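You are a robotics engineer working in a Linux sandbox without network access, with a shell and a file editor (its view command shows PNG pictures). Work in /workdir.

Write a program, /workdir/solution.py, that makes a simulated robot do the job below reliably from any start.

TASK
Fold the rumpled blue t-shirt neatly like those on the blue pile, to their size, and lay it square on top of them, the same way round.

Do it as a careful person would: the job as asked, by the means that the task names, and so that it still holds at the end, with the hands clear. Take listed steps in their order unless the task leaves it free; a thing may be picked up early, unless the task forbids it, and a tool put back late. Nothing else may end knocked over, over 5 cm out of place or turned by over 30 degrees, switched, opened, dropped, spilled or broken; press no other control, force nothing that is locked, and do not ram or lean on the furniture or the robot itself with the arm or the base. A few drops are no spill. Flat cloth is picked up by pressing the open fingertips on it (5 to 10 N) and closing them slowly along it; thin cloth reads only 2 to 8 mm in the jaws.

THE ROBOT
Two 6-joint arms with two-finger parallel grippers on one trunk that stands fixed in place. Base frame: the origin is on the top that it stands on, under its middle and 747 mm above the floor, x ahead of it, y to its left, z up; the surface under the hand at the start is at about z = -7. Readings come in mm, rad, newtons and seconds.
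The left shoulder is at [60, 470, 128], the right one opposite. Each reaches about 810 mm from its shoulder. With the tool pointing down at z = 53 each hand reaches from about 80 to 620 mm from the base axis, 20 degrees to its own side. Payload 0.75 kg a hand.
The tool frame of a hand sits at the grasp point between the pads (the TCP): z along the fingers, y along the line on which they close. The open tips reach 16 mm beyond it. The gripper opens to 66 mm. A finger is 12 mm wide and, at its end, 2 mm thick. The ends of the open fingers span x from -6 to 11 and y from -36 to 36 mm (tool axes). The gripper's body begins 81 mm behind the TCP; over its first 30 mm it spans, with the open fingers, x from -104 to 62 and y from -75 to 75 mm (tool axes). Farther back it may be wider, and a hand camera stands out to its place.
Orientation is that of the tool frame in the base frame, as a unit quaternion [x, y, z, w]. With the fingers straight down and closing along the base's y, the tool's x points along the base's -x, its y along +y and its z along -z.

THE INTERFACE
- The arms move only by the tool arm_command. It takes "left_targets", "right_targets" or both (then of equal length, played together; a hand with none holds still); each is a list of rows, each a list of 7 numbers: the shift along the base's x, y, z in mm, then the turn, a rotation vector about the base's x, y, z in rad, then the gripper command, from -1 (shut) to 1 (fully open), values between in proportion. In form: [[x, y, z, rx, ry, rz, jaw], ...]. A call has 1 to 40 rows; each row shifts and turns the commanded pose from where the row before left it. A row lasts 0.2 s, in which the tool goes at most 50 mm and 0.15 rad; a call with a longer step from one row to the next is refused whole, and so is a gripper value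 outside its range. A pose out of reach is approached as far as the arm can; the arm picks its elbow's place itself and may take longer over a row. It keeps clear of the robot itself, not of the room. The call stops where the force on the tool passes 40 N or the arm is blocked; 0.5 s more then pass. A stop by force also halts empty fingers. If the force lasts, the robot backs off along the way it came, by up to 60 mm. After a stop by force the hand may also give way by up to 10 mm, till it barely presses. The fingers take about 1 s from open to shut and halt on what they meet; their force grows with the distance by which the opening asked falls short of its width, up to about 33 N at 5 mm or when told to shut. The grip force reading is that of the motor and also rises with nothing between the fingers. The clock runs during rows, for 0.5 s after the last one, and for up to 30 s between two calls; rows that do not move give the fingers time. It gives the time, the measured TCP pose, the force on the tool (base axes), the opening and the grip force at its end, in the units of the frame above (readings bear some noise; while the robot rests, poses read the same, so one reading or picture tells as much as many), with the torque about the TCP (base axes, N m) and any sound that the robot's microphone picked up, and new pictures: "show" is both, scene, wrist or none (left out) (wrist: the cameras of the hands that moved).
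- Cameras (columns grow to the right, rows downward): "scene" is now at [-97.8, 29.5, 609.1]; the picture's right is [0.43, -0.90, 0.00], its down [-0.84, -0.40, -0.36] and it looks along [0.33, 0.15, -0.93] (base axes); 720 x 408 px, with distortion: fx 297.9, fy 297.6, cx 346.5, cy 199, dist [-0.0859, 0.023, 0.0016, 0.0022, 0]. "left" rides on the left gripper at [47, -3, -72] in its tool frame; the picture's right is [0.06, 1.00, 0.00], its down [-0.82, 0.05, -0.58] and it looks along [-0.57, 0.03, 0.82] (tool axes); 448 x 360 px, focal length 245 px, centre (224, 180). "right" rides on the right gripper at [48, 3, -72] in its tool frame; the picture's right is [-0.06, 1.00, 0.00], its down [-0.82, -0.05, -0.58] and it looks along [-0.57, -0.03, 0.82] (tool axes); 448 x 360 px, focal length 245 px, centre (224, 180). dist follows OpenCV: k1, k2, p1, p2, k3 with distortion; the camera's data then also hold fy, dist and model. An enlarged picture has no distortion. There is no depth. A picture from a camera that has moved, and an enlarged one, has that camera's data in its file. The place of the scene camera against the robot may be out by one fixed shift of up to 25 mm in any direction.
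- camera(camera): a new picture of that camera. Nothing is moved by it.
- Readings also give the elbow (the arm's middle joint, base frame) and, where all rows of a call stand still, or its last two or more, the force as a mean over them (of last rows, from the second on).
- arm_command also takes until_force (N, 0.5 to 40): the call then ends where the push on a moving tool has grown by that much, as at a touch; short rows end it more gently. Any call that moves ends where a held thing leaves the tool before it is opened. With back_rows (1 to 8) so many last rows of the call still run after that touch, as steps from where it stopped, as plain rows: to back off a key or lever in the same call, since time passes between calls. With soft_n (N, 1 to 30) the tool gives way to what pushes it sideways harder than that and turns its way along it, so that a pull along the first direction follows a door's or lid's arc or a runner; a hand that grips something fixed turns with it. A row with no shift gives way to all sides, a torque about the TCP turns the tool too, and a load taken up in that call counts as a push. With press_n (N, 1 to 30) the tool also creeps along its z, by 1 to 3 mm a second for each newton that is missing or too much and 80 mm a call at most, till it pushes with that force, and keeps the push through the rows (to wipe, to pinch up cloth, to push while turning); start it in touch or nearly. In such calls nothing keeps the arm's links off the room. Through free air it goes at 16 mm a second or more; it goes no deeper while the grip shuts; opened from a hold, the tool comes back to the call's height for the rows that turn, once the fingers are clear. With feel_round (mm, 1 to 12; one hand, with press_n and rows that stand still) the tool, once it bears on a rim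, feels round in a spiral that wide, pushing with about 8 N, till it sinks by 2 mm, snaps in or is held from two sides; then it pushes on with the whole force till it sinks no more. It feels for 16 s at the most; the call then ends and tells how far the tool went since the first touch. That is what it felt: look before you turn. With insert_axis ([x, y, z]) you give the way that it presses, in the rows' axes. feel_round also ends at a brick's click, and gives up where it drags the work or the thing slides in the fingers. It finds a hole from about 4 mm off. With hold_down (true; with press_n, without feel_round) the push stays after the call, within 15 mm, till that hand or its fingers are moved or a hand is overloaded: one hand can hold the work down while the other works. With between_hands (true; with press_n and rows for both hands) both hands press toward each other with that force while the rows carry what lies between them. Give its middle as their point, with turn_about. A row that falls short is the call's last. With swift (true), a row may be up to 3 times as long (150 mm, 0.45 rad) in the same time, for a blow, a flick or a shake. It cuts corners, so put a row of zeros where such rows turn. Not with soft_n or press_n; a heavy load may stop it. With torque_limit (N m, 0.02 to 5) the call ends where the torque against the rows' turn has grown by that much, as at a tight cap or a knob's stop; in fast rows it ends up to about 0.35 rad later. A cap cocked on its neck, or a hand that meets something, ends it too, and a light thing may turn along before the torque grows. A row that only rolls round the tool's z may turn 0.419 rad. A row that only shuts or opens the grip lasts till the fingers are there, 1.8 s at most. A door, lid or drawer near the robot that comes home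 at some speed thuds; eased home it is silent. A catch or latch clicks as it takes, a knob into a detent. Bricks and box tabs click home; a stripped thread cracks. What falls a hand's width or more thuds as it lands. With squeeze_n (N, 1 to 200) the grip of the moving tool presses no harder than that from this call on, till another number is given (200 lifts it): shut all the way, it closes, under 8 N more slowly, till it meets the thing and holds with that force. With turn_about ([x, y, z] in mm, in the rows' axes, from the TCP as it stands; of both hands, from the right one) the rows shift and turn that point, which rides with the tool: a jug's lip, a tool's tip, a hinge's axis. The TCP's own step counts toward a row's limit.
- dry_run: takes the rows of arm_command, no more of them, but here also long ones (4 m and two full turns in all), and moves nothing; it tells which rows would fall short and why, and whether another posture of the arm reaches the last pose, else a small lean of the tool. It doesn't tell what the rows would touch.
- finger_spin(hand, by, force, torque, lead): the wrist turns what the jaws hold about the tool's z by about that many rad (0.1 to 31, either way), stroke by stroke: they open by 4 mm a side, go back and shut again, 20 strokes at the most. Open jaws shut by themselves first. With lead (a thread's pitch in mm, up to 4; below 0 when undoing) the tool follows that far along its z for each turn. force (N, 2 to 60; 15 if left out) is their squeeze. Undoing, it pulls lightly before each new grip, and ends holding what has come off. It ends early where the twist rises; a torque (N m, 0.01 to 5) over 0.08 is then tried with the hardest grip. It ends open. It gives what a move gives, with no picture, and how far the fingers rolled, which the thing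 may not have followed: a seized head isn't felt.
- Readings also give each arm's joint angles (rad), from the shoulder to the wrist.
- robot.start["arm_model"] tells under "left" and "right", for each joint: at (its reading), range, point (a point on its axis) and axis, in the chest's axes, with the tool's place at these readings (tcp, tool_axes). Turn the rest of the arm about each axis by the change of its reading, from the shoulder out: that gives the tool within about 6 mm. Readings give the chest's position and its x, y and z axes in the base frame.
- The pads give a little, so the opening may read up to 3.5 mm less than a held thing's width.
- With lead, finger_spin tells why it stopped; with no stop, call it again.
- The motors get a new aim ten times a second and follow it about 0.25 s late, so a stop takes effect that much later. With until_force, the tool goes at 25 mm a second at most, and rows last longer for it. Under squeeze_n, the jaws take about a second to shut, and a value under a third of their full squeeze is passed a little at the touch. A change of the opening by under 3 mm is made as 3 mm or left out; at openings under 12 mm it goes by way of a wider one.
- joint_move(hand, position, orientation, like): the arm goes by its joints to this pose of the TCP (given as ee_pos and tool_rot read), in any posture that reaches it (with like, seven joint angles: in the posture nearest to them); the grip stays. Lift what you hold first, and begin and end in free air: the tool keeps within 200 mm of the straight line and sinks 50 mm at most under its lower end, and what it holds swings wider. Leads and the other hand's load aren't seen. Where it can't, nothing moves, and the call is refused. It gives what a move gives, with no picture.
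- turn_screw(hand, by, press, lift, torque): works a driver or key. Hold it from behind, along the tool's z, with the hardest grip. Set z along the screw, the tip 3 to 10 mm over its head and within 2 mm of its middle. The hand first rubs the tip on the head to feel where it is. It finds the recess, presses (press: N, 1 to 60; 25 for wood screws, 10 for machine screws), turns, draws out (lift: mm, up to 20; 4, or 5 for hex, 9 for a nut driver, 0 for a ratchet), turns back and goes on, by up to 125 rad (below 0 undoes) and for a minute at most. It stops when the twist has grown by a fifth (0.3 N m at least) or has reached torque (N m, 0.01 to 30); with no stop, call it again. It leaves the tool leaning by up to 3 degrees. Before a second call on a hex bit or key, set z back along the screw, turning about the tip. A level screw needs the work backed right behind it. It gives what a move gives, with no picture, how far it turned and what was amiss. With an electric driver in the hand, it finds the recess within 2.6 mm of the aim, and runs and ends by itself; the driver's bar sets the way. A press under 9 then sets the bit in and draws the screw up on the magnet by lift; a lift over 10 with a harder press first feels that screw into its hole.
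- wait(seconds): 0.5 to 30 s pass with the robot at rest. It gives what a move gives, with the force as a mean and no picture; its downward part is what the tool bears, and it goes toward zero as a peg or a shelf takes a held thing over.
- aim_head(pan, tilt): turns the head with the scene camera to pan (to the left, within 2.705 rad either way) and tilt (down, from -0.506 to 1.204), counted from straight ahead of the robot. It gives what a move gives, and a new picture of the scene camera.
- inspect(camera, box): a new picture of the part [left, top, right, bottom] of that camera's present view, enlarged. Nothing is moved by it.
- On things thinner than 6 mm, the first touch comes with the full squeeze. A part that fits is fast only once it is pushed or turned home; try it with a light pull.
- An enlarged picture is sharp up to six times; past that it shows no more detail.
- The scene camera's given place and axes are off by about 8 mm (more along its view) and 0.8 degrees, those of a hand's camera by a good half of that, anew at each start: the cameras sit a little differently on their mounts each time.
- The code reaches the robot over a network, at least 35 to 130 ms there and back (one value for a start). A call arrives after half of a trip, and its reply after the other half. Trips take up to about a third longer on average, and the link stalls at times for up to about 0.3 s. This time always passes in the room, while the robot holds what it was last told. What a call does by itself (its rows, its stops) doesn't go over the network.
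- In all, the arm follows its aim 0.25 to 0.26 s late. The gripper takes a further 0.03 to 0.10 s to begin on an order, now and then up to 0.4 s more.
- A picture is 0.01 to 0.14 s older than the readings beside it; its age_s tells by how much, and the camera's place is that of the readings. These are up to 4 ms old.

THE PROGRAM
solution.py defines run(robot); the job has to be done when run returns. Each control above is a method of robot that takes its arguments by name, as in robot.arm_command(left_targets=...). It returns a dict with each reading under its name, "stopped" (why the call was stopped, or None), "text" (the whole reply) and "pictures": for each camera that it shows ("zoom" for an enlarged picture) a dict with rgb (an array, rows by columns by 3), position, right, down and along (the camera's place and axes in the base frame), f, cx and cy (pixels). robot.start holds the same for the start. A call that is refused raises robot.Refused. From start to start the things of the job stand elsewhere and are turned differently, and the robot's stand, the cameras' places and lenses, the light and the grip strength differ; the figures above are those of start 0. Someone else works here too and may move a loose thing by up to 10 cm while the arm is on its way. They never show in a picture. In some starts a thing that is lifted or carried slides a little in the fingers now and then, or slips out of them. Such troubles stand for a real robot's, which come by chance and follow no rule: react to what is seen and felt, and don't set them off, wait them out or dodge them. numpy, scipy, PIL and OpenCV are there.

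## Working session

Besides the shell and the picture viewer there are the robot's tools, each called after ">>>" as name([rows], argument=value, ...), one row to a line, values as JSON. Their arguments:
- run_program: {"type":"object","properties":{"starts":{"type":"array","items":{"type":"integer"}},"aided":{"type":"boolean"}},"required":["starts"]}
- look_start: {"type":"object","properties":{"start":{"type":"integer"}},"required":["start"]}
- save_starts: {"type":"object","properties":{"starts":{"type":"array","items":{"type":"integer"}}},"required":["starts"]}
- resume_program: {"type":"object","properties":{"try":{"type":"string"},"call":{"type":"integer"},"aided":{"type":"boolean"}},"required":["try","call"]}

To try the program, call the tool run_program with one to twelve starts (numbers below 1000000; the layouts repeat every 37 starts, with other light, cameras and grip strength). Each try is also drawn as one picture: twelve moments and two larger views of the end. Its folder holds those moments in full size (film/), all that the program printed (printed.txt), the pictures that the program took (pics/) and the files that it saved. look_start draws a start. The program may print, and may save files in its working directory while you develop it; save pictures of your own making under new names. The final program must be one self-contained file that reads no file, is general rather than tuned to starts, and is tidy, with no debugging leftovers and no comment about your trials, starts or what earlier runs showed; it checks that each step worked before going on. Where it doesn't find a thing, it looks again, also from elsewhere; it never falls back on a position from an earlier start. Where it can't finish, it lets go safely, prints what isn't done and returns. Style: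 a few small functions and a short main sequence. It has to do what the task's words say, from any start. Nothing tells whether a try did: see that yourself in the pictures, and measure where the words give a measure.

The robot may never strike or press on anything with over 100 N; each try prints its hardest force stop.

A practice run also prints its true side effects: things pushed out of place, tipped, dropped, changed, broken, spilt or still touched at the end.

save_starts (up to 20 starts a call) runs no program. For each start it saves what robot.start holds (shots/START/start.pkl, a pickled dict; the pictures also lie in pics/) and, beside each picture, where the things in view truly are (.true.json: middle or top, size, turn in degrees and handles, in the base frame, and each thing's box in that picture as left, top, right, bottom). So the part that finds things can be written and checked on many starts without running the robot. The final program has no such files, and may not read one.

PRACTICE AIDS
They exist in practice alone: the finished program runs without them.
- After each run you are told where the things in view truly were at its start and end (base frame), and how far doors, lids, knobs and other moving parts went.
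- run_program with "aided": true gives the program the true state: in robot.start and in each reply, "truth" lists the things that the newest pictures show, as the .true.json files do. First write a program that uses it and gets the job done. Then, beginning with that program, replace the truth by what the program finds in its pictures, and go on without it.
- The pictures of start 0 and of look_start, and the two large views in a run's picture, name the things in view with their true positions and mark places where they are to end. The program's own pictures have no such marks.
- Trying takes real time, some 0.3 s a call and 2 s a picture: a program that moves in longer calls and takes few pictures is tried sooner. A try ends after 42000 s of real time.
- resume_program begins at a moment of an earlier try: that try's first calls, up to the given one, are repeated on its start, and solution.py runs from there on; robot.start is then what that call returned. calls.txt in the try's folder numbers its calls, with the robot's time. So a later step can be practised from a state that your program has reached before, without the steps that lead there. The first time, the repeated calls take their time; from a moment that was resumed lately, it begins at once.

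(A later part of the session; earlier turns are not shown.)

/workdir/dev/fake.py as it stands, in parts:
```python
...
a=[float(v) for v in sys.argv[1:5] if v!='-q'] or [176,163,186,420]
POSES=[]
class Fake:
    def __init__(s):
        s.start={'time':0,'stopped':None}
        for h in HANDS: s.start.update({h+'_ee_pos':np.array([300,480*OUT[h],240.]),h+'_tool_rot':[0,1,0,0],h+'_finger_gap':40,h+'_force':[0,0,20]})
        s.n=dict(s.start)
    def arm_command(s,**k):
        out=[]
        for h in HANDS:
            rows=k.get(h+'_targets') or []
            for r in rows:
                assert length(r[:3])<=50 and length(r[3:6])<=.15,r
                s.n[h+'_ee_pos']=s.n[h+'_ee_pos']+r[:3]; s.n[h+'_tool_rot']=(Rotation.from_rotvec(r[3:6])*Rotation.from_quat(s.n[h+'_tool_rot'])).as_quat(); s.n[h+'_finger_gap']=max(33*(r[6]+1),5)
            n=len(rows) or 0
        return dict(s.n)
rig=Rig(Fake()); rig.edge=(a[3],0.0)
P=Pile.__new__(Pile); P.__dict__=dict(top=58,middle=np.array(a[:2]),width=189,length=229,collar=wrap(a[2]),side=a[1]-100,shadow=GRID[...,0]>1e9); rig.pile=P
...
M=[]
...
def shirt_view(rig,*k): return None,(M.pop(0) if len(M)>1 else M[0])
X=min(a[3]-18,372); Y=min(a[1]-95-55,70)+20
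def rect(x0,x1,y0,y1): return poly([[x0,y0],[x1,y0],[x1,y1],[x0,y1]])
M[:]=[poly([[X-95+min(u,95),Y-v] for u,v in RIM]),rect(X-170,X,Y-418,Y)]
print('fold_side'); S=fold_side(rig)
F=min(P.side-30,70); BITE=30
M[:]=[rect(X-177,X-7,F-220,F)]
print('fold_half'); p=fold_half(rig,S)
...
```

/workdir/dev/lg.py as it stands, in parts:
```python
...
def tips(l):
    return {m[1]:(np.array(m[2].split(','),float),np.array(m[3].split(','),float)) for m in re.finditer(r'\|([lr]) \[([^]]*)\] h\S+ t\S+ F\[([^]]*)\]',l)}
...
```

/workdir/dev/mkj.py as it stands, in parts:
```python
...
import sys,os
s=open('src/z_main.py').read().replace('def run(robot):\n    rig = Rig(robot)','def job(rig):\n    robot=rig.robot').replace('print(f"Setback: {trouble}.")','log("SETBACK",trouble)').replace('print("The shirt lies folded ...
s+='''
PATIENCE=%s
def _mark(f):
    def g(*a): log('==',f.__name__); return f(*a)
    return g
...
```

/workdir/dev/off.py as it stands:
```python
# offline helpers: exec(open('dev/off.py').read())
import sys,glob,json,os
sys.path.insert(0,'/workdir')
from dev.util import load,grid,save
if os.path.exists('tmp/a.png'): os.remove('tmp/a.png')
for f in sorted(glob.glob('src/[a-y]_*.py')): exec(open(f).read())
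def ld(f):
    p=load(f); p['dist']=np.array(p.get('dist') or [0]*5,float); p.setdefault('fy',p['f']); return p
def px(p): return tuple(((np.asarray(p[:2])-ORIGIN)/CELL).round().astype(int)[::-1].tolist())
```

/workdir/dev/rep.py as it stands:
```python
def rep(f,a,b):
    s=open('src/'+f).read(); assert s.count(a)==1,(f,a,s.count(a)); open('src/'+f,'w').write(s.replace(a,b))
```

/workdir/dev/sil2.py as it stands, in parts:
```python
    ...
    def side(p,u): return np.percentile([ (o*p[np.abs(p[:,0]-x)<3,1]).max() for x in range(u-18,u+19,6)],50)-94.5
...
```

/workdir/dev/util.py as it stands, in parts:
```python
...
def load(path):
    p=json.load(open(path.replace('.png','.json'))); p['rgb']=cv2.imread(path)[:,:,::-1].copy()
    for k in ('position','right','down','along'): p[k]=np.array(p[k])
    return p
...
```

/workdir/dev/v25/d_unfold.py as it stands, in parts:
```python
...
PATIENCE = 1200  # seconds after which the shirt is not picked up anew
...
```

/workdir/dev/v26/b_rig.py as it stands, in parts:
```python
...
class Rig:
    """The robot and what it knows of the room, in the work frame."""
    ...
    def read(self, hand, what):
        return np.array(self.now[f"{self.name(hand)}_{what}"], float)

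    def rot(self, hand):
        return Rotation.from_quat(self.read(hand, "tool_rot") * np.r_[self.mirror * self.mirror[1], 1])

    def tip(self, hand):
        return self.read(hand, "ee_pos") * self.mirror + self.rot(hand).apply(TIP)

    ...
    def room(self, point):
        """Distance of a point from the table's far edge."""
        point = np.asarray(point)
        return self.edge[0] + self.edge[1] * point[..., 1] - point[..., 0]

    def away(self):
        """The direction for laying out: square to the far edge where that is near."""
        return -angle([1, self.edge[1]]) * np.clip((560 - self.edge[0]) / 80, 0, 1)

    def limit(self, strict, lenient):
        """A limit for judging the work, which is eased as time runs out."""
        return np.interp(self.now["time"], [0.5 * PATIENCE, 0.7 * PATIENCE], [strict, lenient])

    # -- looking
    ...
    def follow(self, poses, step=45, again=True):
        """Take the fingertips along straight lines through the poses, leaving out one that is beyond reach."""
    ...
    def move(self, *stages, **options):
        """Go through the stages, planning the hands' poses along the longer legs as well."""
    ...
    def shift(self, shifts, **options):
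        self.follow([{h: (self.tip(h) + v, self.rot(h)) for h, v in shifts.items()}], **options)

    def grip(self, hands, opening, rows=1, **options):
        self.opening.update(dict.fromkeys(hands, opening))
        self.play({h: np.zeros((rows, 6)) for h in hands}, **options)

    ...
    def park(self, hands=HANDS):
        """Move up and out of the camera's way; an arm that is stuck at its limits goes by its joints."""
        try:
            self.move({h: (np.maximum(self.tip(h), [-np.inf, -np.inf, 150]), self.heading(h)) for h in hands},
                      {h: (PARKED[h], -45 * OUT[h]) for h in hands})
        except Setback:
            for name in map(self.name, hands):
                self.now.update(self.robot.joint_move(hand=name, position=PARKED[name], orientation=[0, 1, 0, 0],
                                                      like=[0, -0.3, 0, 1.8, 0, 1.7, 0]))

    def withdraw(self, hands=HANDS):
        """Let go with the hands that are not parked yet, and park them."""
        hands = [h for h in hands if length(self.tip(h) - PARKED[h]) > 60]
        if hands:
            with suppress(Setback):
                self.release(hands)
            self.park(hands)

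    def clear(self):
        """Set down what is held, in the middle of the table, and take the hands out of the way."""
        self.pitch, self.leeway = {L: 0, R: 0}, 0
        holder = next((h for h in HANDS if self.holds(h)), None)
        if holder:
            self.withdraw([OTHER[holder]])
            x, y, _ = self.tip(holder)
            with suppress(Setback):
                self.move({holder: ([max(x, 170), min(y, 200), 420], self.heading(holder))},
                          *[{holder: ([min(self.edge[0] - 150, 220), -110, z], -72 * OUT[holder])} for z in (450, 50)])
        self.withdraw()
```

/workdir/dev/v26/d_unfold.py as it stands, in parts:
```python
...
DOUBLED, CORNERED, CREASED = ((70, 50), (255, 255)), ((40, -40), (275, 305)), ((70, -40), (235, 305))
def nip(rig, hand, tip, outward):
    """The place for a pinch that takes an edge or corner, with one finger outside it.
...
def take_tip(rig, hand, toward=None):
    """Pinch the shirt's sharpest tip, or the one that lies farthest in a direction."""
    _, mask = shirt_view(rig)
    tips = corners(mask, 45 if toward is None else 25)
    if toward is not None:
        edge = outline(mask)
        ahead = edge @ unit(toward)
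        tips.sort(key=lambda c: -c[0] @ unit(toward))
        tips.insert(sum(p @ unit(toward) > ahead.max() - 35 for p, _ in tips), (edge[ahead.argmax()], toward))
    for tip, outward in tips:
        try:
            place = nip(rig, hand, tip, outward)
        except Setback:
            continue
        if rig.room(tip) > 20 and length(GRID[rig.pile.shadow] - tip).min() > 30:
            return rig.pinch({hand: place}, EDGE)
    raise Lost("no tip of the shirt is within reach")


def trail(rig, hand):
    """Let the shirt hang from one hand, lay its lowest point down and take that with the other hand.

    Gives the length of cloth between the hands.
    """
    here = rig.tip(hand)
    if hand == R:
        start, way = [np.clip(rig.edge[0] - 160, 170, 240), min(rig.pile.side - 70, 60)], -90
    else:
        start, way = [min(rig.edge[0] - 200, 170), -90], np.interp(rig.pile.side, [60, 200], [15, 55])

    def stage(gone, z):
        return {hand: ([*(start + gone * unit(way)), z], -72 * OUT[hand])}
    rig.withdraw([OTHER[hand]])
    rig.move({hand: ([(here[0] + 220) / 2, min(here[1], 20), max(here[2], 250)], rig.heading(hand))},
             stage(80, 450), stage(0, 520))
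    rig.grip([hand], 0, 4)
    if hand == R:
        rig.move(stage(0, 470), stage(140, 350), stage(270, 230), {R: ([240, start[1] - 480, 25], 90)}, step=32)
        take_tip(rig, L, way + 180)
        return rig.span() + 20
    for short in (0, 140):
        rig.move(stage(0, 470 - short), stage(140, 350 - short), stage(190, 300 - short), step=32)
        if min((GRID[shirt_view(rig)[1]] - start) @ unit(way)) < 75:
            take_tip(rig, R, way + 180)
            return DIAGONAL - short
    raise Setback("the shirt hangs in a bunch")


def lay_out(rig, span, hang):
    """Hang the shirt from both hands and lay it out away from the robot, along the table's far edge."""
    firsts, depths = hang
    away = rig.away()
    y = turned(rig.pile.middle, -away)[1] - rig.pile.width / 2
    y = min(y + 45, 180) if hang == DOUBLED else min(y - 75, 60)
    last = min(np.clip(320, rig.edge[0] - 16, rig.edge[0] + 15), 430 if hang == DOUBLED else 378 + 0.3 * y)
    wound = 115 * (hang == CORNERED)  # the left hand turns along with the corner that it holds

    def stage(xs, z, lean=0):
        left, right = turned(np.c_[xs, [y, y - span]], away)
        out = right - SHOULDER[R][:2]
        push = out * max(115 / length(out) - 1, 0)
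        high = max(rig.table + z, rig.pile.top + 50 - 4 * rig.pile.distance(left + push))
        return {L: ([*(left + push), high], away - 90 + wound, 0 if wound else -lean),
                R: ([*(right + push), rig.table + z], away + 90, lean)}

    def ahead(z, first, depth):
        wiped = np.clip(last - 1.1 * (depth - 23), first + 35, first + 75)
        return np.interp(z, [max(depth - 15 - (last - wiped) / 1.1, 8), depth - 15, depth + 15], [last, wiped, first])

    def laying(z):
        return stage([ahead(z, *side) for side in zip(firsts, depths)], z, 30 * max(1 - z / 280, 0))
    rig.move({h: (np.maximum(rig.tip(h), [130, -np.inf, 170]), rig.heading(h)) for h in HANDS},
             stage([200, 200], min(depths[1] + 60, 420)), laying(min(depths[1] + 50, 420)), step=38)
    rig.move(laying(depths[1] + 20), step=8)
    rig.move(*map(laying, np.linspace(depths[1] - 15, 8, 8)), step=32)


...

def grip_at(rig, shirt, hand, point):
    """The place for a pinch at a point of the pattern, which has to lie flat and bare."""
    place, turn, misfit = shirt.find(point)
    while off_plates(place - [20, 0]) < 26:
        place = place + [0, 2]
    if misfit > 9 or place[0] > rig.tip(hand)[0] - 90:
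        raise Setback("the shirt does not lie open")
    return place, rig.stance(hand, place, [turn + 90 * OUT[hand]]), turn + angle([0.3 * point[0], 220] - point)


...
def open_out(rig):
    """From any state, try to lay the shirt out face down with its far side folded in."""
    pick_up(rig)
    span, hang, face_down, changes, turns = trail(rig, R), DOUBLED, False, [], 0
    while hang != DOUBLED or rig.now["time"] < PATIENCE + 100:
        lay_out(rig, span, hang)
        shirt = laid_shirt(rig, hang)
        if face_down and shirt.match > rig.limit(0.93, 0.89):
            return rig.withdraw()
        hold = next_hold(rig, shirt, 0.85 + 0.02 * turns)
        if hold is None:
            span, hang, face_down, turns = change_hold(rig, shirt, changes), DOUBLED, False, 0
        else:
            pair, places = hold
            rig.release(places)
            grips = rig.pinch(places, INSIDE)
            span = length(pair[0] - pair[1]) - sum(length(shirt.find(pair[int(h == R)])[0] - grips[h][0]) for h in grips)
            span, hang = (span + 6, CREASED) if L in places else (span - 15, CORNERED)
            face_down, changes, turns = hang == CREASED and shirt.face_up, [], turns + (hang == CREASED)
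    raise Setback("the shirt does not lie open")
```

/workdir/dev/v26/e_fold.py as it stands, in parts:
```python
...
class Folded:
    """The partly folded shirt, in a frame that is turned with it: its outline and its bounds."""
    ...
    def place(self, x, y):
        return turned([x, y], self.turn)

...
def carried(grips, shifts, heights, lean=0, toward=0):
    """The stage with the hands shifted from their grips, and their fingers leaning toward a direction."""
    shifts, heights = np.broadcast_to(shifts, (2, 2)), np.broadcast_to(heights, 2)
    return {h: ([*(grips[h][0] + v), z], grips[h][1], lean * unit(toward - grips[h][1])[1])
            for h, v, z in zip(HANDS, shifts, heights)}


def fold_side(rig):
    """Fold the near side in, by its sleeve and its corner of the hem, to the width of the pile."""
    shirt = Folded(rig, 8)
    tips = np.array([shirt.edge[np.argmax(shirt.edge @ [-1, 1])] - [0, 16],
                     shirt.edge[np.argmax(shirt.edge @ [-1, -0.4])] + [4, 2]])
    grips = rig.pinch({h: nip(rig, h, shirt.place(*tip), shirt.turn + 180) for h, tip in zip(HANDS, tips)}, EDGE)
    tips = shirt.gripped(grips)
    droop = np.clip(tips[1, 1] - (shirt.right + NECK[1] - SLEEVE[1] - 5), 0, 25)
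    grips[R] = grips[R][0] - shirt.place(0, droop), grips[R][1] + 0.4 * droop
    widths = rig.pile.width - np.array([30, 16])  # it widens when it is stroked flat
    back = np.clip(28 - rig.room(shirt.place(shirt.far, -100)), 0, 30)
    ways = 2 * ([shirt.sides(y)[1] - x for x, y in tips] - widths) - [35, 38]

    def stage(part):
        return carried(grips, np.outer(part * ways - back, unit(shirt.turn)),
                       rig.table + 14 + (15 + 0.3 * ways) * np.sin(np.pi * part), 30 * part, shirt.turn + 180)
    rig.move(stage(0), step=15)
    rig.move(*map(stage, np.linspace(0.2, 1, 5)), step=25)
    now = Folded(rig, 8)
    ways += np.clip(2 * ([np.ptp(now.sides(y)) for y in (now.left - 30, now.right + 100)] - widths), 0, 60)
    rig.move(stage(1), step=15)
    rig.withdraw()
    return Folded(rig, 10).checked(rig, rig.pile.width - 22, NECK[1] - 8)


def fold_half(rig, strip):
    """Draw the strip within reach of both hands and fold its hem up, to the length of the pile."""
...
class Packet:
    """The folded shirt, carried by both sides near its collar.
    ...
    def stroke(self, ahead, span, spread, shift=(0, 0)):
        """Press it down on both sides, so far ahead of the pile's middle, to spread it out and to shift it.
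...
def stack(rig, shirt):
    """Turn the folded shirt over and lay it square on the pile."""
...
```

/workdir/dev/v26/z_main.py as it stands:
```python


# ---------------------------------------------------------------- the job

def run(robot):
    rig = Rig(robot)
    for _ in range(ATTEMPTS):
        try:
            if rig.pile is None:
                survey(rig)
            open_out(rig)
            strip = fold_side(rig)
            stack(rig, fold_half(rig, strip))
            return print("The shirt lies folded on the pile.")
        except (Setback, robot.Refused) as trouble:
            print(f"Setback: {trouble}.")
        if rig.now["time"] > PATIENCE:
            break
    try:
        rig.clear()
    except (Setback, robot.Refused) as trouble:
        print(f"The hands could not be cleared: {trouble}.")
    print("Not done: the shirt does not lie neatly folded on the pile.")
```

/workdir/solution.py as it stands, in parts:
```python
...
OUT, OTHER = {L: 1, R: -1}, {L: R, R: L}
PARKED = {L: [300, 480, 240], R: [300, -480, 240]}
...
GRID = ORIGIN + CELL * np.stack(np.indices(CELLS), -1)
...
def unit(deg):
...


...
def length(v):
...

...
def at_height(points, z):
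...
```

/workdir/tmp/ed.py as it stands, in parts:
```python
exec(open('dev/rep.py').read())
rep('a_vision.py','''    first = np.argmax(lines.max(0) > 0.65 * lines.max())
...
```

View /workdir/tmp/a.png

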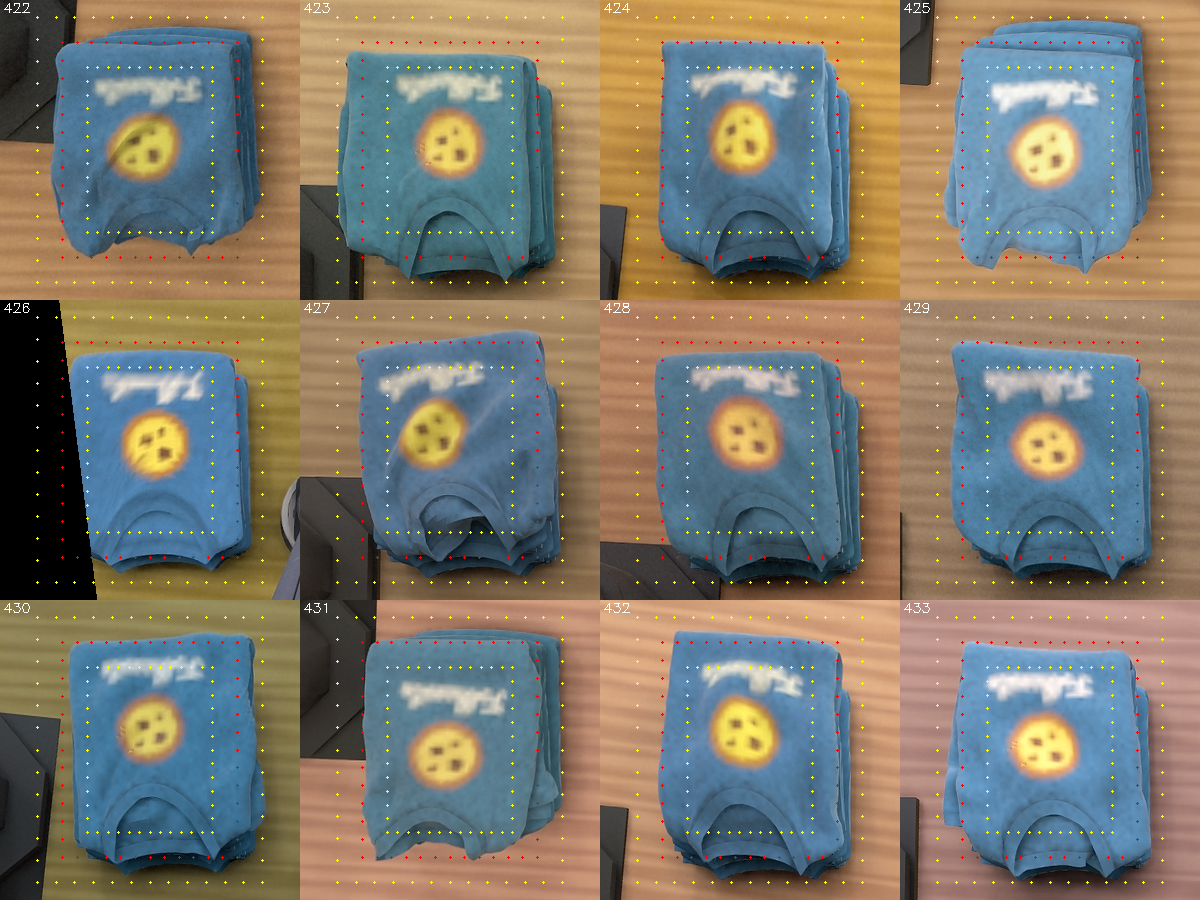

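View /workdir/runs/074_start426/film.png

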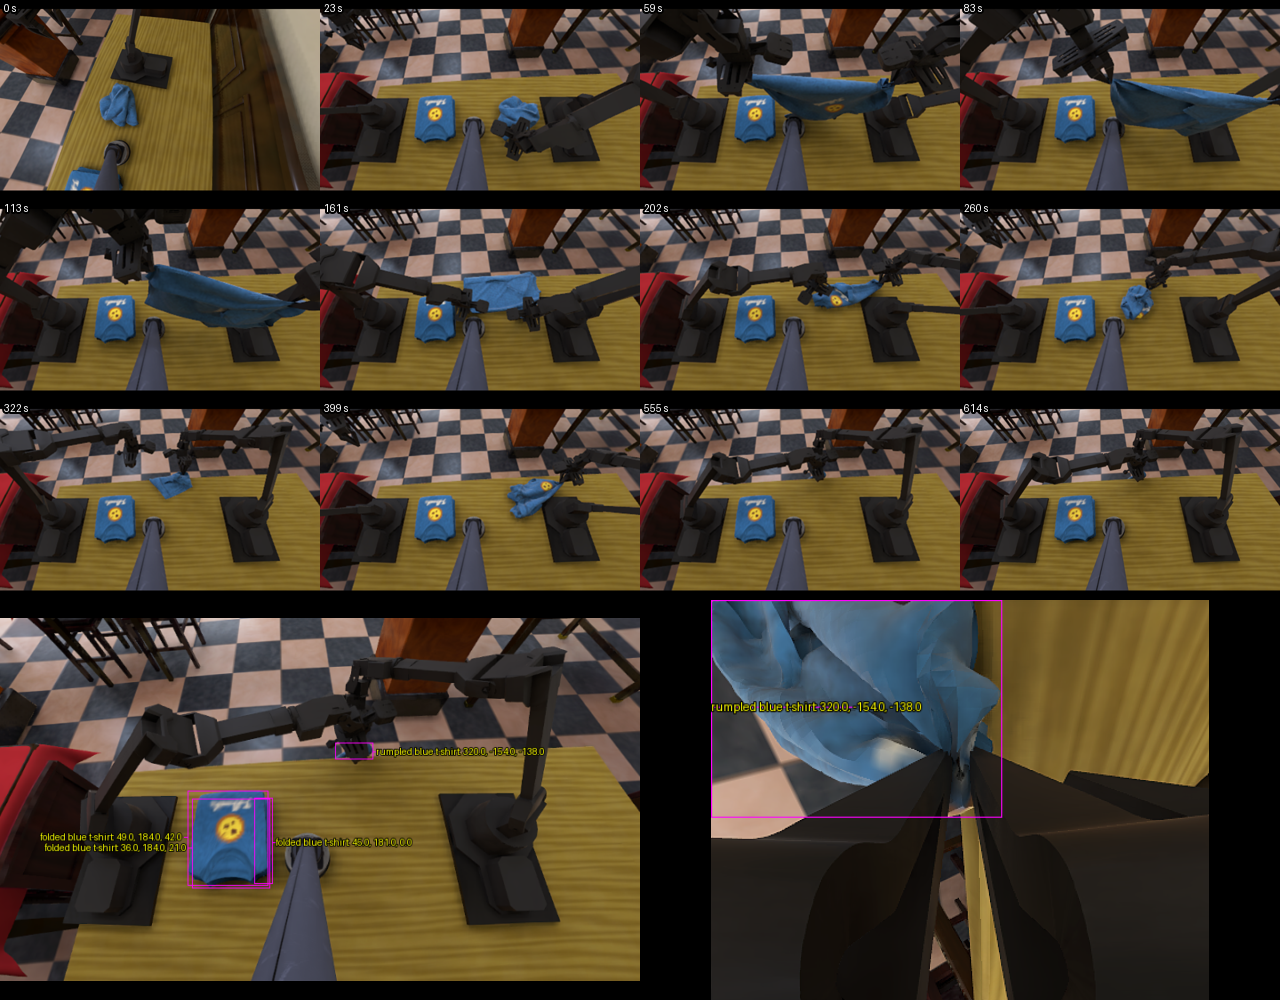

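```bash
cd /workdir && python3 dev/fake.py 49 184 183 275 2>&1 | cut -c1-120 | awk 'NR<=75' | sed 's/, /,/g' ; tail -n +300 runs/074_start426/calls.txt | awk '{printf "%s:%s%s ",$1,$2,substr($4,1,1)}'
```

```text
fold_side
Traceback (most recent call last):
  File "/workdir/dev/fake.py",line 46,in <module>
    print('fold_side'); S=fold_side(rig)
                          ~~~~~~~~~^^^^^
  File "<string>",line 75,in fold_side
  File "<string>",line 21,in nip
  File "<string>",line 168,in stance
Setback: a place to be pinched is out of reach
300:553.0a 301:553.8a 302:554.8a 303:555.6a 304:556.4a 305:557.3a 306:558.1a 307:558.9a 308:559.7a 309:560.5a 310:561.3a 311:562.2a 312:563.0a 313:563.9a 314:564.7a 315:565.5a 316:566.4a 317:567.2a 318:568.2a 319:569.0a 320:569.9a 321:570.7a 322:571.5a 323:572.4a 324:573.2a 325:574.0a 326:574.8a 327:575.6a 328:576.4a 329:577.3a 330:578.1a 331:578.9a 332:579.8a 333:580.6a 334:581.4a 335:582.2a 336:583.0a 337:583.8a 338:584.7a 339:585.5a 340:586.4a 341:587.2a 342:588.0a 343:588.8a 344:589.6a 345:590.4a 346:591.2a 347:592.2a 348:593.0a 349:593.8a 350:594.6a 351:595.4a 352:596.2a 353:597.1a 354:597.9a 355:598.7a 356:599.6a 357:600.4a 358:601.2a 359:602.1a 360:602.9a 361:603.7a 362:604.5a 363:605.3a 364:606.1a 365:607.0a 366:607.9a 367:608.7a 368:609.5a 369:610.3a 370:611.1a 371:611.9a 372:612.8a 373:613.6a 
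```

>>> save_starts(starts=[447,484,521,558,595,462,499,536,573,610,463,500,537,574,468,505,542,579,459,496])

```text
shots/447: start.pkl, pics/000_scene.true.json, pics/000_right.true.json, pics/000_left.true.json
shots/484: start.pkl, pics/000_scene.true.json, pics/000_right.true.json, pics/000_left.true.json
shots/521: start.pkl, pics/000_scene.true.json, pics/000_right.true.json, pics/000_left.true.json
shots/558: start.pkl, pics/000_scene.true.json, pics/000_right.true.json, pics/000_left.true.json
shots/595: start.pkl, pics/000_scene.true.json, pics/000_right.true.json, pics/000_left.true.json
shots/462: start.pkl, pics/000_scene.true.json, pics/000_right.true.json, pics/000_left.true.json
shots/499: start.pkl, pics/000_scene.true.json, pics/000_right.true.json, pics/000_left.true.json
shots/536: start.pkl, pics/000_scene.true.json, pics/000_right.true.json, pics/000_left.true.json
shots/573: start.pkl, pics/000_scene.true.json, pics/000_right.true.json, pics/000_left.true.json
shots/610: start.pkl, pics/000_scene.true.json, pics/000_right.true.json, pics/000_left.true.json
shots/463: start.pkl, pics/000_scene.true.json, pics/000_right.true.json, pics/000_left.true.json
shots/500: start.pkl, pics/000_scene.true.json, pics/000_right.true.json, pics/000_left.true.json
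shots/537: start.pkl, pics/000_scene.true.json, pics/000_right.true.json, pics/000_left.true.json
shots/574: start.pkl, pics/000_scene.true.json, pics/000_right.true.json, pics/000_left.true.json
shots/468: start.pkl, pics/000_scene.true.json, pics/000_right.true.json, pics/000_left.true.json
shots/505: start.pkl, pics/000_scene.true.json, pics/000_right.true.json, pics/000_left.true.json
shots/542: start.pkl, pics/000_scene.true.json, pics/000_right.true.json, pics/000_left.true.json
shots/579: start.pkl, pics/000_scene.true.json, pics/000_right.true.json, pics/000_left.true.json
shots/459: start.pkl, pics/000_scene.true.json, pics/000_right.true.json, pics/000_left.true.json
shots/496: start.pkl, pics/000_scene.true.json, pics/000_right.true.json, pics/000_left.true.json
```

```bash
cd /workdir && python3 - <<'E'
import json,glob
for k in [447,484,521,558,595,462,499,536,573,610,463,500,537,574,468,505,542,579,459,496]:
    T=sum([json.load(open(f))['things'] for f in glob.glob(f'shots/{k}/pics/*true.json')],[])
    p=[t['centre'] for t in T if 'folded' in t['name']]; s=[t['centre'] for t in T if 'rumpled' in t['name']]
    print(k,k%37,p and [int(v) for v in max(p,key=lambda c:c[2])],s and [int(v) for v in s[0][:2]],end=' | ')
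E
echo; sed 's/^X=min(a\[3\]-18,372)/X=min(a[3]+5,372)/; s/rect(X-170,X,Y-418,Y)/rect(X-190,X-20,Y-418,Y)/; s/rect(X-177,X-7,F-220,F)/rect(X-197,X-27,F-220,F)/' dev/fake.py > dev/fake2.py; python3 dev/fake2.py 49 184 183 280 2>&1 | cut -c1-120 | sed 's/, /,/g' | awk '/^[a-z]/ || /c[0-9][0-9][0-9]/' | head -60; awk '$1>215 && $1<310 || $4!="arm_command" && $1>150 {printf "%s:%d%s ",$1,$2,substr($4,1,1)}' runs/074_start426/calls.txt; tail -9 runs/074_start426/calls.txt | head -3
```

```text
447 3 [] [28, -204] | 484 3 [239, 218, 50] [228, -202] | 521 3 [] [28, -204] | 558 3 [] [28, -204] | 595 3 [] [28, -204] | 462 18 [] [36, -176] | 499 18 [] [36, -176] | 536 18 [195, -200, 49] [163, 197] | 573 18 [] [36, -176] | 610 18 [] [36, -176] | 463 19 [96, 236, 49] [105, -163] | 500 19 [] [58, -216] | 537 19 [] [58, -216] | 574 19 [96, 236, 46] [105, -163] | 468 24 [124, -234, 46] [130, 190] | 505 24 [123, -234, 50] [130, 190] | 542 24 [123, -234, 47] [130, 190] | 579 24 [123, -234, 49] [130, 190] | 459 15 [179, -178, 46] [161, 225] | 496 15 [179, -178, 50] [161, 225] | 
fold_side
151:290i 161:318i 162:318i 166:322i 198:377i 199:377i 209:399i 216:416a 217:418a 218:422a 219:423i 220:423i 221:424a 222:426a 223:427a 224:429a 225:430a 226:431a 227:432a 228:433a 229:434a 230:435a 231:436a 232:437a 233:438a 234:439a 235:440a 236:442a 237:443a 238:444a 239:445a 240:446a 241:447a 242:449a 243:450a 244:451a 245:452a 246:453a 247:454a 248:455a 249:457a 250:460a 251:466a 252:472a 253:474a 254:477a 255:477i 256:477i 257:481a 258:482a 259:483a 260:485a 261:487a 262:487a 263:492a 264:493a 265:499a 266:499i 267:505a 268:506a 269:507a 270:509a 271:510a 272:511a 273:516a 274:518a 275:523a 276:523i 277:523i 278:525a 279:526a 280:527a 281:528i 282:530a 283:531a 284:533a 285:534a 286:535a 287:537a 288:539a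 289:540a 290:542a 291:543a 292:545a 293:546a 294:547a 295:548a 296:549a 297:550a 298:551a 299:552a 300:553a 301:553a 302:554a 303:555a 304:556a 305:557a 306:558a 307:558a 308:559a 309:560a 365 607.0 s arm_command
366 607.9 s arm_command
367 608.7 s arm_command
```

```bash
cd /workdir && tail -8 dev/fake.py | cut -c1-200; python3 - <<'E'
s=open('dev/fake.py').read()
s=s[:s.index("X=min(a[3]")]+'''
for y in (100,70,40,0,-30,-60,-90):
    r=[]
    for x in (20,35,50,65,80,95,110):
        try: r.append(int(nip(rig,L,np.array([x,y]),180)[1]))
        except Setback: r.append(None)
    print('L',y,r)
for y in (-200,-250,-300,-330,-360):
    r=[]
    for x in (-80,-50,-20,10,40):
        try: r.append(int(nip(rig,R,np.array([x,y]),180)[1]))
        except Setback: r.append(None)
    print('R',y,r)
X=a[3]-15; Y=40
M[:]=[rect(X-170,X,Y-418,Y)]; S=Folded(rig,8); F=min(P.side-30,70)
M[:]=[rect(X-177,X-7,F-220,F)]
print('fold_half'); p=fold_half(rig,S)
print('stack'); Packet.tidy=lambda s:s.stroke(70,114,12); P.covered=lambda r:1; stack(rig,p)
'''
open('dev/fake2.py','w').write(s)
E
python3 dev/fake2.py 49 184 183 275 2>&1 | cut -c1-120 | sed 's/, /,/g'; grep -h "^survey" runs/0[456789]*/log.txt | grep pile | grep "2\.[0-9]*e+02\|3\.[012][0-9]*e+02" | cut -c1-70
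```

```text
F=min(P.side-30,70); BITE=30
M[:]=[rect(X-177,X-7,F-220,F)]
print('fold_half'); p=fold_half(rig,S)
print('stack'); stack(rig,p)
print('lay'); rig.opening={L:0,R:0}
for sp,hg in ((370,CORNERED),): lay_out(rig,sp,hg)
take_tip=lambda *a:0; print('trail'); trail(rig,L)
rig.opening[L]=0; print('clear'); rig.clear(); print('ok')
L 100 [None,None,None,-90,-90,-70,-80]
L 70 [-80,-80,-90,-90,-90,-90,-90]
L 40 [None,None,-90,-110,-110,-100,-90]
L 0 [None,None,None,-80,-70,-80,-90]
L -30 [None,None,None,-90,-90,-90,-90]
L -60 [-90,-90,-90,-90,-90,-90,-90]
L -90 [-110,-110,-90,-90,-90,-90,-90]
R -200 [90,90,90,90,90]
R -250 [90,90,90,90,90]
R -300 [90,90,90,90,90]
R -330 [90,90,90,90,90]
R -360 [None,None,None,None,None]
Traceback (most recent call last):
  File "/workdir/dev/fake2.py",line 57,in <module>
    M[:]=[rect(X-170,X,Y-418,Y)]; S=Folded(rig,8); F=min(P.side-30,70)
          ^^^^
NameError: name 'rect' is not defined
survey 1.0 [ 3.08e+02 -3.00e-02] pile [ 75. 242.] -177.7 192 235 49.8 
survey 1.0 [ 2.68e+02 -1.00e-02] pile [ 39. 215.] -180.0 190 234 55.6 
survey 1.0 [ 2.52e+02 -1.10e-01] pile [  3. 222.] -172.7 191 235 53.5 
survey 1.0 [ 3.08e+02 -1.90e-01] pile [ 48. 183.] -175.2 191 236 57.8 
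survey 1.0 [ 2.54e+02 -1.10e-01] pile [  2. 222.] -172.7 190 235 53.6 
survey 1.0 [ 2.66e+02 -1.00e-02] pile [ 39. 216.] -178.8 189 232 54.6 
```

```bash
cd /workdir && sed -i 's/^X=a\[3\]-15; Y=40/X=a[3]-15; Y=40; rect=lambda x0,x1,y0,y1:poly([[x0,y0],[x1,y0],[x1,y1],[x0,y1]])/' dev/fake2.py; for a in "39 216 181 266" "3 222 187 254" "48 183 185 308"; do echo "== $a"; python3 dev/fake2.py $a 2>&1 | tail -n +13 | cut -c1-120 | sed 's/, /,/g; s/^ *//' | awk '/^[a-zA-Z][a-z]/ || /c[1-9][0-9][0-9]/'; done
```

```text
== 39 216 181 266
fold_half
l [238,195,148] h-0 r0 p-0 c0 | r [94,195,148] h-0 r40 p24 c121
stack
== 3 222 187 254
fold_half
l [226,195,148] h-0 r0 p-0 c0 | r [82,195,148] h-0 r40 p21 c122
stack
== 48 183 185 308
fold_half
stack
l [-20,267,143] h-175 r30 p12 c6 | r [-1,48,143] h-175 r-45 p21 c388
l [-20,267,150] h-175 r-0 p21 c0 | r [-1,48,150] h-175 r0 p27 c356
```

```bash
cd /workdir && python3 - <<'E'
exec(open('dev/rep.py').read())
rep('b_rig.py','''        """A limit for judging the work, which is eased as time runs out."""
        return np.interp(self.now["time"], [0.5 * PATIENCE, 0.7 * PATIENCE], [strict, lenient])
''','''        """A limit for judging the work. It is eased as time runs out, and sooner on a table too shallow to be safe."""
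        return np.interp(self.now["time"] / PATIENCE + 0.5 * (self.edge[0] < 290), [0.5, 0.7], [strict, lenient])
''')
rep('b_rig.py','''        """Move up and out of the camera's way; an arm that is stuck at its limits goes by its joints."""''','''        """Move up and out of the camera's way; an arm that is stuck draws back to its side and goes by its joints."""''')
rep('b_rig.py','''        except Setback:
            for name in map(self.name, hands):
''','''        except Setback:
            with suppress(Setback):
                self.shift({h: [0, 0.2 * (PARKED[h][1] - self.tip(h)[1]), 5] for h in hands})
            for name in map(self.name, hands):
''')
rep('b_rig.py','''            self.withdraw([OTHER[holder]])
''','''            with suppress(self.robot.Refused):
                self.withdraw([OTHER[holder]])
''')
rep('z_main.py','''        print(f"The hands could not be cleared: {trouble}.")
''','''        rig.grip(HANDS, 26)
        print(f"The hands have let go, but could not be moved clear: {trouble}.")
''')
rep('d_unfold.py','''        if rig.room(tip) > 20 and length(GRID[rig.pile.shadow] - tip).min() > 30:
''','''        free = length(at_height(tip, 0) - rig.tip(OTHER[hand])) > 120
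        if free and rig.room(tip) > 20 and length(GRID[rig.pile.shadow] - tip).min() > 30:
''')
rep('d_unfold.py','''[np.clip(rig.edge[0] - 160, 170, 240), min''','''[np.clip(rig.edge[0] - 160, 150, 240), min''')
rep('d_unfold.py','''        rig.move(stage(0, 470), stage(140, 350), stage(270, 230), {R: ([240, start[1] - 480, 25], 90)}, step=32)
''','''        end = [min(start[0] + 65, 240), start[1] - 480, 25]
        rig.move(stage(0, 470), stage(140, 350), stage(270, 230), {R: (end, 90)}, step=32)
''')
rep('d_unfold.py','''    last = min(np.clip(320, rig.edge[0] - 16, rig.edge[0] + 15), 430 if hang == DOUBLED else 378 + 0.3 * y)
''','''    last = np.clip(280 if hang == CREASED else 320, rig.edge[0] - 16, rig.edge[0] + 15)
    last = min(last, 430 if hang == DOUBLED else 378 + 0.3 * y)
''')
rep('d_unfold.py','''def grip_at(rig''','''def draw_back(rig):
    """Bring what is held beyond the table's edge back onto the table, so that it stays there when let go."""
    back = np.clip(2 * (325 - rig.edge[0]), 0, 60) * unit(rig.away() + 180)
    if back.any():
        rig.follow([{h: (rig.tip(h) + [*part * back, z], rig.rot(h)) for h in HANDS} for part, z in ((0.4, 65), (1, 12))], 25)


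def grip_at(rig''')
rep('d_unfold.py','''        if hold is None:
            span, hang, face_down, turns = change''','''        if hold is None or hang != CREASED:
            draw_back(rig)
        if hold is None:
            span, hang, face_down, turns = change''')
rep('e_fold.py','''    """Fold the near side in, by its sleeve and its corner of the hem, to the width of the pile."""''','''    """Fold the near side in, by its sleeve and its corner of the hem, to the width of the pile.

    First the shirt is drawn back from the table's edge; where the pole is in the way, by lifting that side.
    """''')
rep('e_fold.py','''    back = np.clip(28 - rig.room(shirt.place(shirt.far, -100)), 0, 30)
''','''    cramped = tips[0, 0] < 90
    back = np.clip(min(rig.edge[0] - 245, 28) - rig.room(shirt.place(shirt.far, -100)), 0, 55 if cramped else 30)
''')
rep('e_fold.py','''        return carried(grips, np.outer(part * ways - back, unit(shirt.turn)),
                       rig.table + 14 + (15 + 0.3 * ways) * np.sin(np.pi * part), 30 * part, shirt.turn + 180)
''','''        shifts = np.outer(part * ways - back * (part if cramped else 1), unit(shirt.turn))
        heights = np.maximum((15 + 0.3 * ways) * np.sin(np.pi * part), cramped * 2 * back * (1 - part ** 2))
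        return carried(grips, shifts, rig.table + 14 + heights, 30 * part, shirt.turn + 180)
''')
s=open('dev/mkj.py').read()
s=s.replace("PATIENCE=%s\n","PATIENCE=%s\nRig.limit=lambda s,a,b:np.interp(s.now['time']/1500+0.5*(s.edge[0]<290),[.5,.7],[a,b])\n"); open('dev/mkj.py','w').write(s)
E
sed -i 's/^class Fake:/class Fake:\n    Refused=KeyError/' dev/fake.py dev/fake2.py; cat >> dev/fake.py <<'E'
rig.edge=(266,0); draw_back(rig); print(rig.tip(L).round(),rig.limit(0,1))
E
python3 dev/fake.py 176 200 186 420 -q | tail -3; python3 dev/fake.py 96 236 186 334 -q | tail -3; grep -h "^FOLDED" runs/0{69,70,71,72}*/log.txt | sed 's/\[/ /' | awk '$(NF-2)>250 {print int($5)}' | sort -n | head -12 | tr '\n' ' '; grep -h -A1 "fold_side.pinch.shift" runs/0{69,70,71,72}*/log.txt | grep pinch.shift | sed 's/.*|l \[\([0-9-]*\),.*/\1/' | sort -n | head -12 | tr '\n' ' '; python3 dev/mkj.py 400; grep -c "draw_back\|Rig.limit" solution.py; cp -r src dev/v27
```

```text
clear
ok
[240. 480. 252.] 0.0
clear
ok
[240. 480. 252.] 0.0
51 52 53 54 56 57 64 76 81 81 83 85 100 102 104 106 119 131 134 140 141 143 144 147 3
```

>>> run_program(starts=[447,521,558,595,462,499,573,610,500,537,463], aided=true)

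```text
start 447: the program ran to its end; ended at 546 s after 271 calls; force stops 0; side effects: none; picture: runs/076_start447/film.png
truly, at the start (base frame, mm): rumpled blue t-shirt middle [28.0, -204.0, 21.0], its own corners (two of the hem, then the upper outer ends) [[9.0, -202.0, -4.0], [57.0, -249.0, -3.0], [88.0, -278.0, 1.0], [-55.0, -151.0, -4.0]], the middle of its top edge [59.0, -315.0, -3.0], 24% lying open
truly, at the end (base frame, mm): rumpled blue t-shirt middle [117.0, -140.0, 25.0], its own corners (two of the hem, then the upper outer ends) [[25.0, -83.0, -2.0], [104.0, -115.0, 74.0], [107.0, -115.0, 4.0], [152.0, -285.0, -4.0]], the middle of its top edge [99.0, -72.0, -3.0], 18% lying open; folded blue t-shirt middle [39.0, 219.0, 47.0], turned 91.0 degrees; folded blue t-shirt middle [26.0, 218.0, 26.0], turned 92.0 degrees

start 521: the program ran to its end; ended at 574 s after 298 calls; force stops 0; side effects: none; picture: runs/076_start521/film.png
truly, at the start (base frame, mm): rumpled blue t-shirt middle [28.0, -204.0, 22.0], its own corners (two of the hem, then the upper outer ends) [[9.0, -202.0, -3.0], [57.0, -249.0, -2.0], [88.0, -278.0, 2.0], [-55.0, -151.0, -3.0]], the middle of its top edge [59.0, -315.0, -2.0], 24% lying open
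truly, at the end (base frame, mm): rumpled blue t-shirt middle [128.0, -123.0, 28.0], its own corners (two of the hem, then the upper outer ends) [[107.0, -105.0, 75.0], [25.0, -73.0, 0.0], [224.0, -111.0, 7.0], [130.0, -63.0, 18.0]], the middle of its top edge [143.0, -187.0, -2.0], 17% lying open; folded blue t-shirt middle [39.0, 215.0, 48.0], turned 90.0 degrees; folded blue t-shirt middle [27.0, 216.0, 27.0], turned 92.0 degrees

start 558: the program ran to its end; ended at 574 s after 311 calls; force stops 1, the hardest at 40 N; side effects: none; picture: runs/076_start558/film.png
truly, at the start (base frame, mm): rumpled blue t-shirt middle [28.0, -204.0, 23.0], its own corners (two of the hem, then the upper outer ends) [[9.0, -202.0, -2.0], [57.0, -249.0, -1.0], [88.0, -278.0, 3.0], [-55.0, -151.0, -2.0]], the middle of its top edge [59.0, -315.0, -1.0], 24% lying open
truly, at the end (base frame, mm): rumpled blue t-shirt middle [116.0, -108.0, 26.0], its own corners (two of the hem, then the upper outer ends) [[95.0, -110.0, 63.0], [100.0, -19.0, 24.0], [82.0, -82.0, -2.0], [217.0, -82.0, -2.0]], the middle of its top edge [114.0, -176.0, 1.0], 19% lying open; folded blue t-shirt middle [40.0, 216.0, 49.0], turned 91.0 degrees

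start 595: the program ran to its end; ended at 488 s after 252 calls; force stops 0; side effects: none; picture: runs/076_start595/film.png
truly, at the start (base frame, mm): rumpled blue t-shirt middle [28.0, -204.0, 19.0], its own corners (two of the hem, then the upper outer ends) [[9.0, -202.0, -5.0], [57.0, -249.0, -5.0], [88.0, -278.0, -1.0], [-55.0, -151.0, -6.0]], the middle of its top edge [59.0, -315.0, -5.0], 24% lying open
truly, at the end (base frame, mm): rumpled blue t-shirt middle [116.0, -106.0, 23.0], its own corners (two of the hem, then the upper outer ends) [[77.0, -106.0, 10.0], [115.0, -10.0, -3.0], [122.0, -141.0, -6.0], [90.0, -120.0, 54.0]], the middle of its top edge [151.0, -138.0, 27.0], 17% lying open; folded blue t-shirt middle [38.0, 211.0, 46.0], turned 89.0 degrees

start 462: the program ran to its end; ended at 574 s after 329 calls; force stops 0; side effects: none; picture: runs/076_start462/film.png
truly, at the start (base frame, mm): rumpled blue t-shirt middle [36.0, -176.0, 18.0], its own corners (two of the hem, then the upper outer ends) [[18.0, -172.0, -6.0], [59.0, -224.0, -6.0], [85.0, -257.0, -2.0], [-39.0, -112.0, -6.0]], the middle of its top edge [51.0, -290.0, -6.0], 24% lying open
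truly, at the end (base frame, mm): rumpled blue t-shirt middle [152.0, -81.0, 12.0], its own corners (two of the hem, then the upper outer ends) [[90.0, -114.0, 55.0], [75.0, -22.0, 8.0], [174.0, -33.0, -6.0], [96.0, -137.0, -1.0]], the middle of its top edge [264.0, -38.0, -27.0], 27% lying open

start 499: the program ran to its end; ended at 573 s after 290 calls; force stops 0; side effects: none; picture: runs/076_start499/film.png
truly, at the start (base frame, mm): rumpled blue t-shirt middle [36.0, -176.0, 21.0], its own corners (two of the hem, then the upper outer ends) [[18.0, -172.0, -3.0], [59.0, -225.0, -3.0], [85.0, -257.0, 1.0], [-39.0, -112.0, -3.0]], the middle of its top edge [51.0, -290.0, -3.0], 24% lying open
truly, at the end (base frame, mm): rumpled blue t-shirt middle [93.0, -115.0, 26.0], its own corners (two of the hem, then the upper outer ends) [[81.0, -106.0, 79.0], [9.0, -106.0, -1.0], [178.0, -170.0, -3.0], [115.0, -129.0, 16.0]], the middle of its top edge [21.0, -173.0, -3.0], 17% lying open

start 573: the program ran to its end; ended at 437 s after 234 calls; force stops 0; side effects: shop shirt is still touched; picture: runs/076_start573/film.png
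truly, at the start (base frame, mm): rumpled blue t-shirt middle [36.0, -176.0, 17.0], its own corners (two of the hem, then the upper outer ends) [[18.0, -172.0, -7.0], [59.0, -224.0, -7.0], [85.0, -257.0, -3.0], [-39.0, -112.0, -7.0]], the middle of its top edge [51.0, -290.0, -7.0], 24% lying open
truly, at the end (base frame, mm): rumpled blue t-shirt middle [96.0, -111.0, 21.0], its own corners (two of the hem, then the upper outer ends) [[23.0, -153.0, -1.0], [133.0, -73.0, 0.0], [178.0, -42.0, -7.0], [83.0, -95.0, 54.0]], the middle of its top edge [78.0, -115.0, 25.0], 20% lying open

start 610: the program ran to its end; ended at 530 s after 278 calls; force stops 0; side effects: none; picture: runs/076_start610/film.png
truly, at the start (base frame, mm): rumpled blue t-shirt middle [36.0, -176.0, 18.0], its own corners (two of the hem, then the upper outer ends) [[18.0, -172.0, -6.0], [59.0, -225.0, -6.0], [85.0, -257.0, -2.0], [-39.0, -112.0, -7.0]], the middle of its top edge [51.0, -290.0, -6.0], 24% lying open
truly, at the end (base frame, mm): rumpled blue t-shirt middle [92.0, -127.0, 18.0], its own corners (two of the hem, then the upper outer ends) [[-10.0, -111.0, -5.0], [129.0, -70.0, 71.0], [100.0, -132.0, -3.0], [226.0, -162.0, -6.0]], the middle of its top edge [26.0, -125.0, -1.0], 18% lying open

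start 500: the program ran to its end; ended at 579 s after 315 calls; force stops 1, the hardest at 40 N; side effects: none; picture: runs/076_start500/film.png
truly, at the start (base frame, mm): rumpled blue t-shirt middle [58.0, -216.0, 24.0], its own corners (two of the hem, then the upper outer ends) [[39.0, -213.0, 0.0], [84.0, -262.0, 0.0], [113.0, -293.0, 4.0], [-22.0, -157.0, 0.0]], the middle of its top edge [82.0, -328.0, 0.0], 24% lying open
truly, at the end (base frame, mm): rumpled blue t-shirt middle [132.0, -115.0, 31.0], its own corners (two of the hem, then the upper outer ends) [[98.0, -97.0, 71.0], [31.0, -152.0, 4.0], [85.0, -142.0, 0.0], [150.0, -55.0, 10.0]], the middle of its top edge [147.0, -207.0, 3.0], 19% lying open

start 537: the program ran to its end; ended at 513 s after 276 calls; force stops 0; side effects: none; picture: runs/076_start537/film.png
truly, at the start (base frame, mm): rumpled blue t-shirt middle [58.0, -216.0, 24.0], its own corners (two of the hem, then the upper outer ends) [[39.0, -213.0, -1.0], [84.0, -262.0, -1.0], [113.0, -293.0, 3.0], [-22.0, -157.0, -1.0]], the middle of its top edge [82.0, -328.0, 0.0], 24% lying open
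truly, at the end (base frame, mm): rumpled blue t-shirt middle [152.0, -113.0, 28.0], its own corners (two of the hem, then the upper outer ends) [[165.0, -126.0, 2.0], [239.0, -72.0, 1.0], [129.0, -117.0, 67.0], [159.0, -106.0, -1.0]], the middle of its top edge [142.0, -175.0, 27.0], 16% lying open; folded blue t-shirt middle [48.0, 179.0, 50.0], turned 92.0 degrees

start 463: the program ran to its end; ended at 305 s after 155 calls; force stops 0; side effects: none; picture: runs/076_start463/film.png
truly, at the start (base frame, mm): rumpled blue t-shirt middle [105.0, -163.0, 23.0], its own corners (two of the hem, then the upper outer ends) [[86.0, -160.0, -2.0], [131.0, -209.0, -2.0], [160.0, -240.0, 2.0], [25.0, -105.0, -2.0]], the middle of its top edge [129.0, -275.0, -2.0], 24% lying open; folded blue t-shirt middle [96.0, 236.0, 49.0], turned 93.0 degrees
truly, at the end (base frame, mm): rumpled blue t-shirt middle [111.0, 220.0, 72.0], its own corners (two of the hem, then the upper outer ends) [[15.0, 173.0, 63.0], [24.0, 240.0, 62.0], [85.0, 169.0, 75.0], [97.0, 247.0, 76.0]], the middle of its top edge [1.0, 214.0, 61.0], 26% lying open; folded blue t-shirt middle [96.0, 236.0, 49.0], turned 93.0 degrees; folded blue t-shirt middle [83.0, 236.0, 28.0], turned 95.0 degrees; folded blue t-shirt middle [92.0, 233.0, 7.0], turned 92.0 degrees
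```

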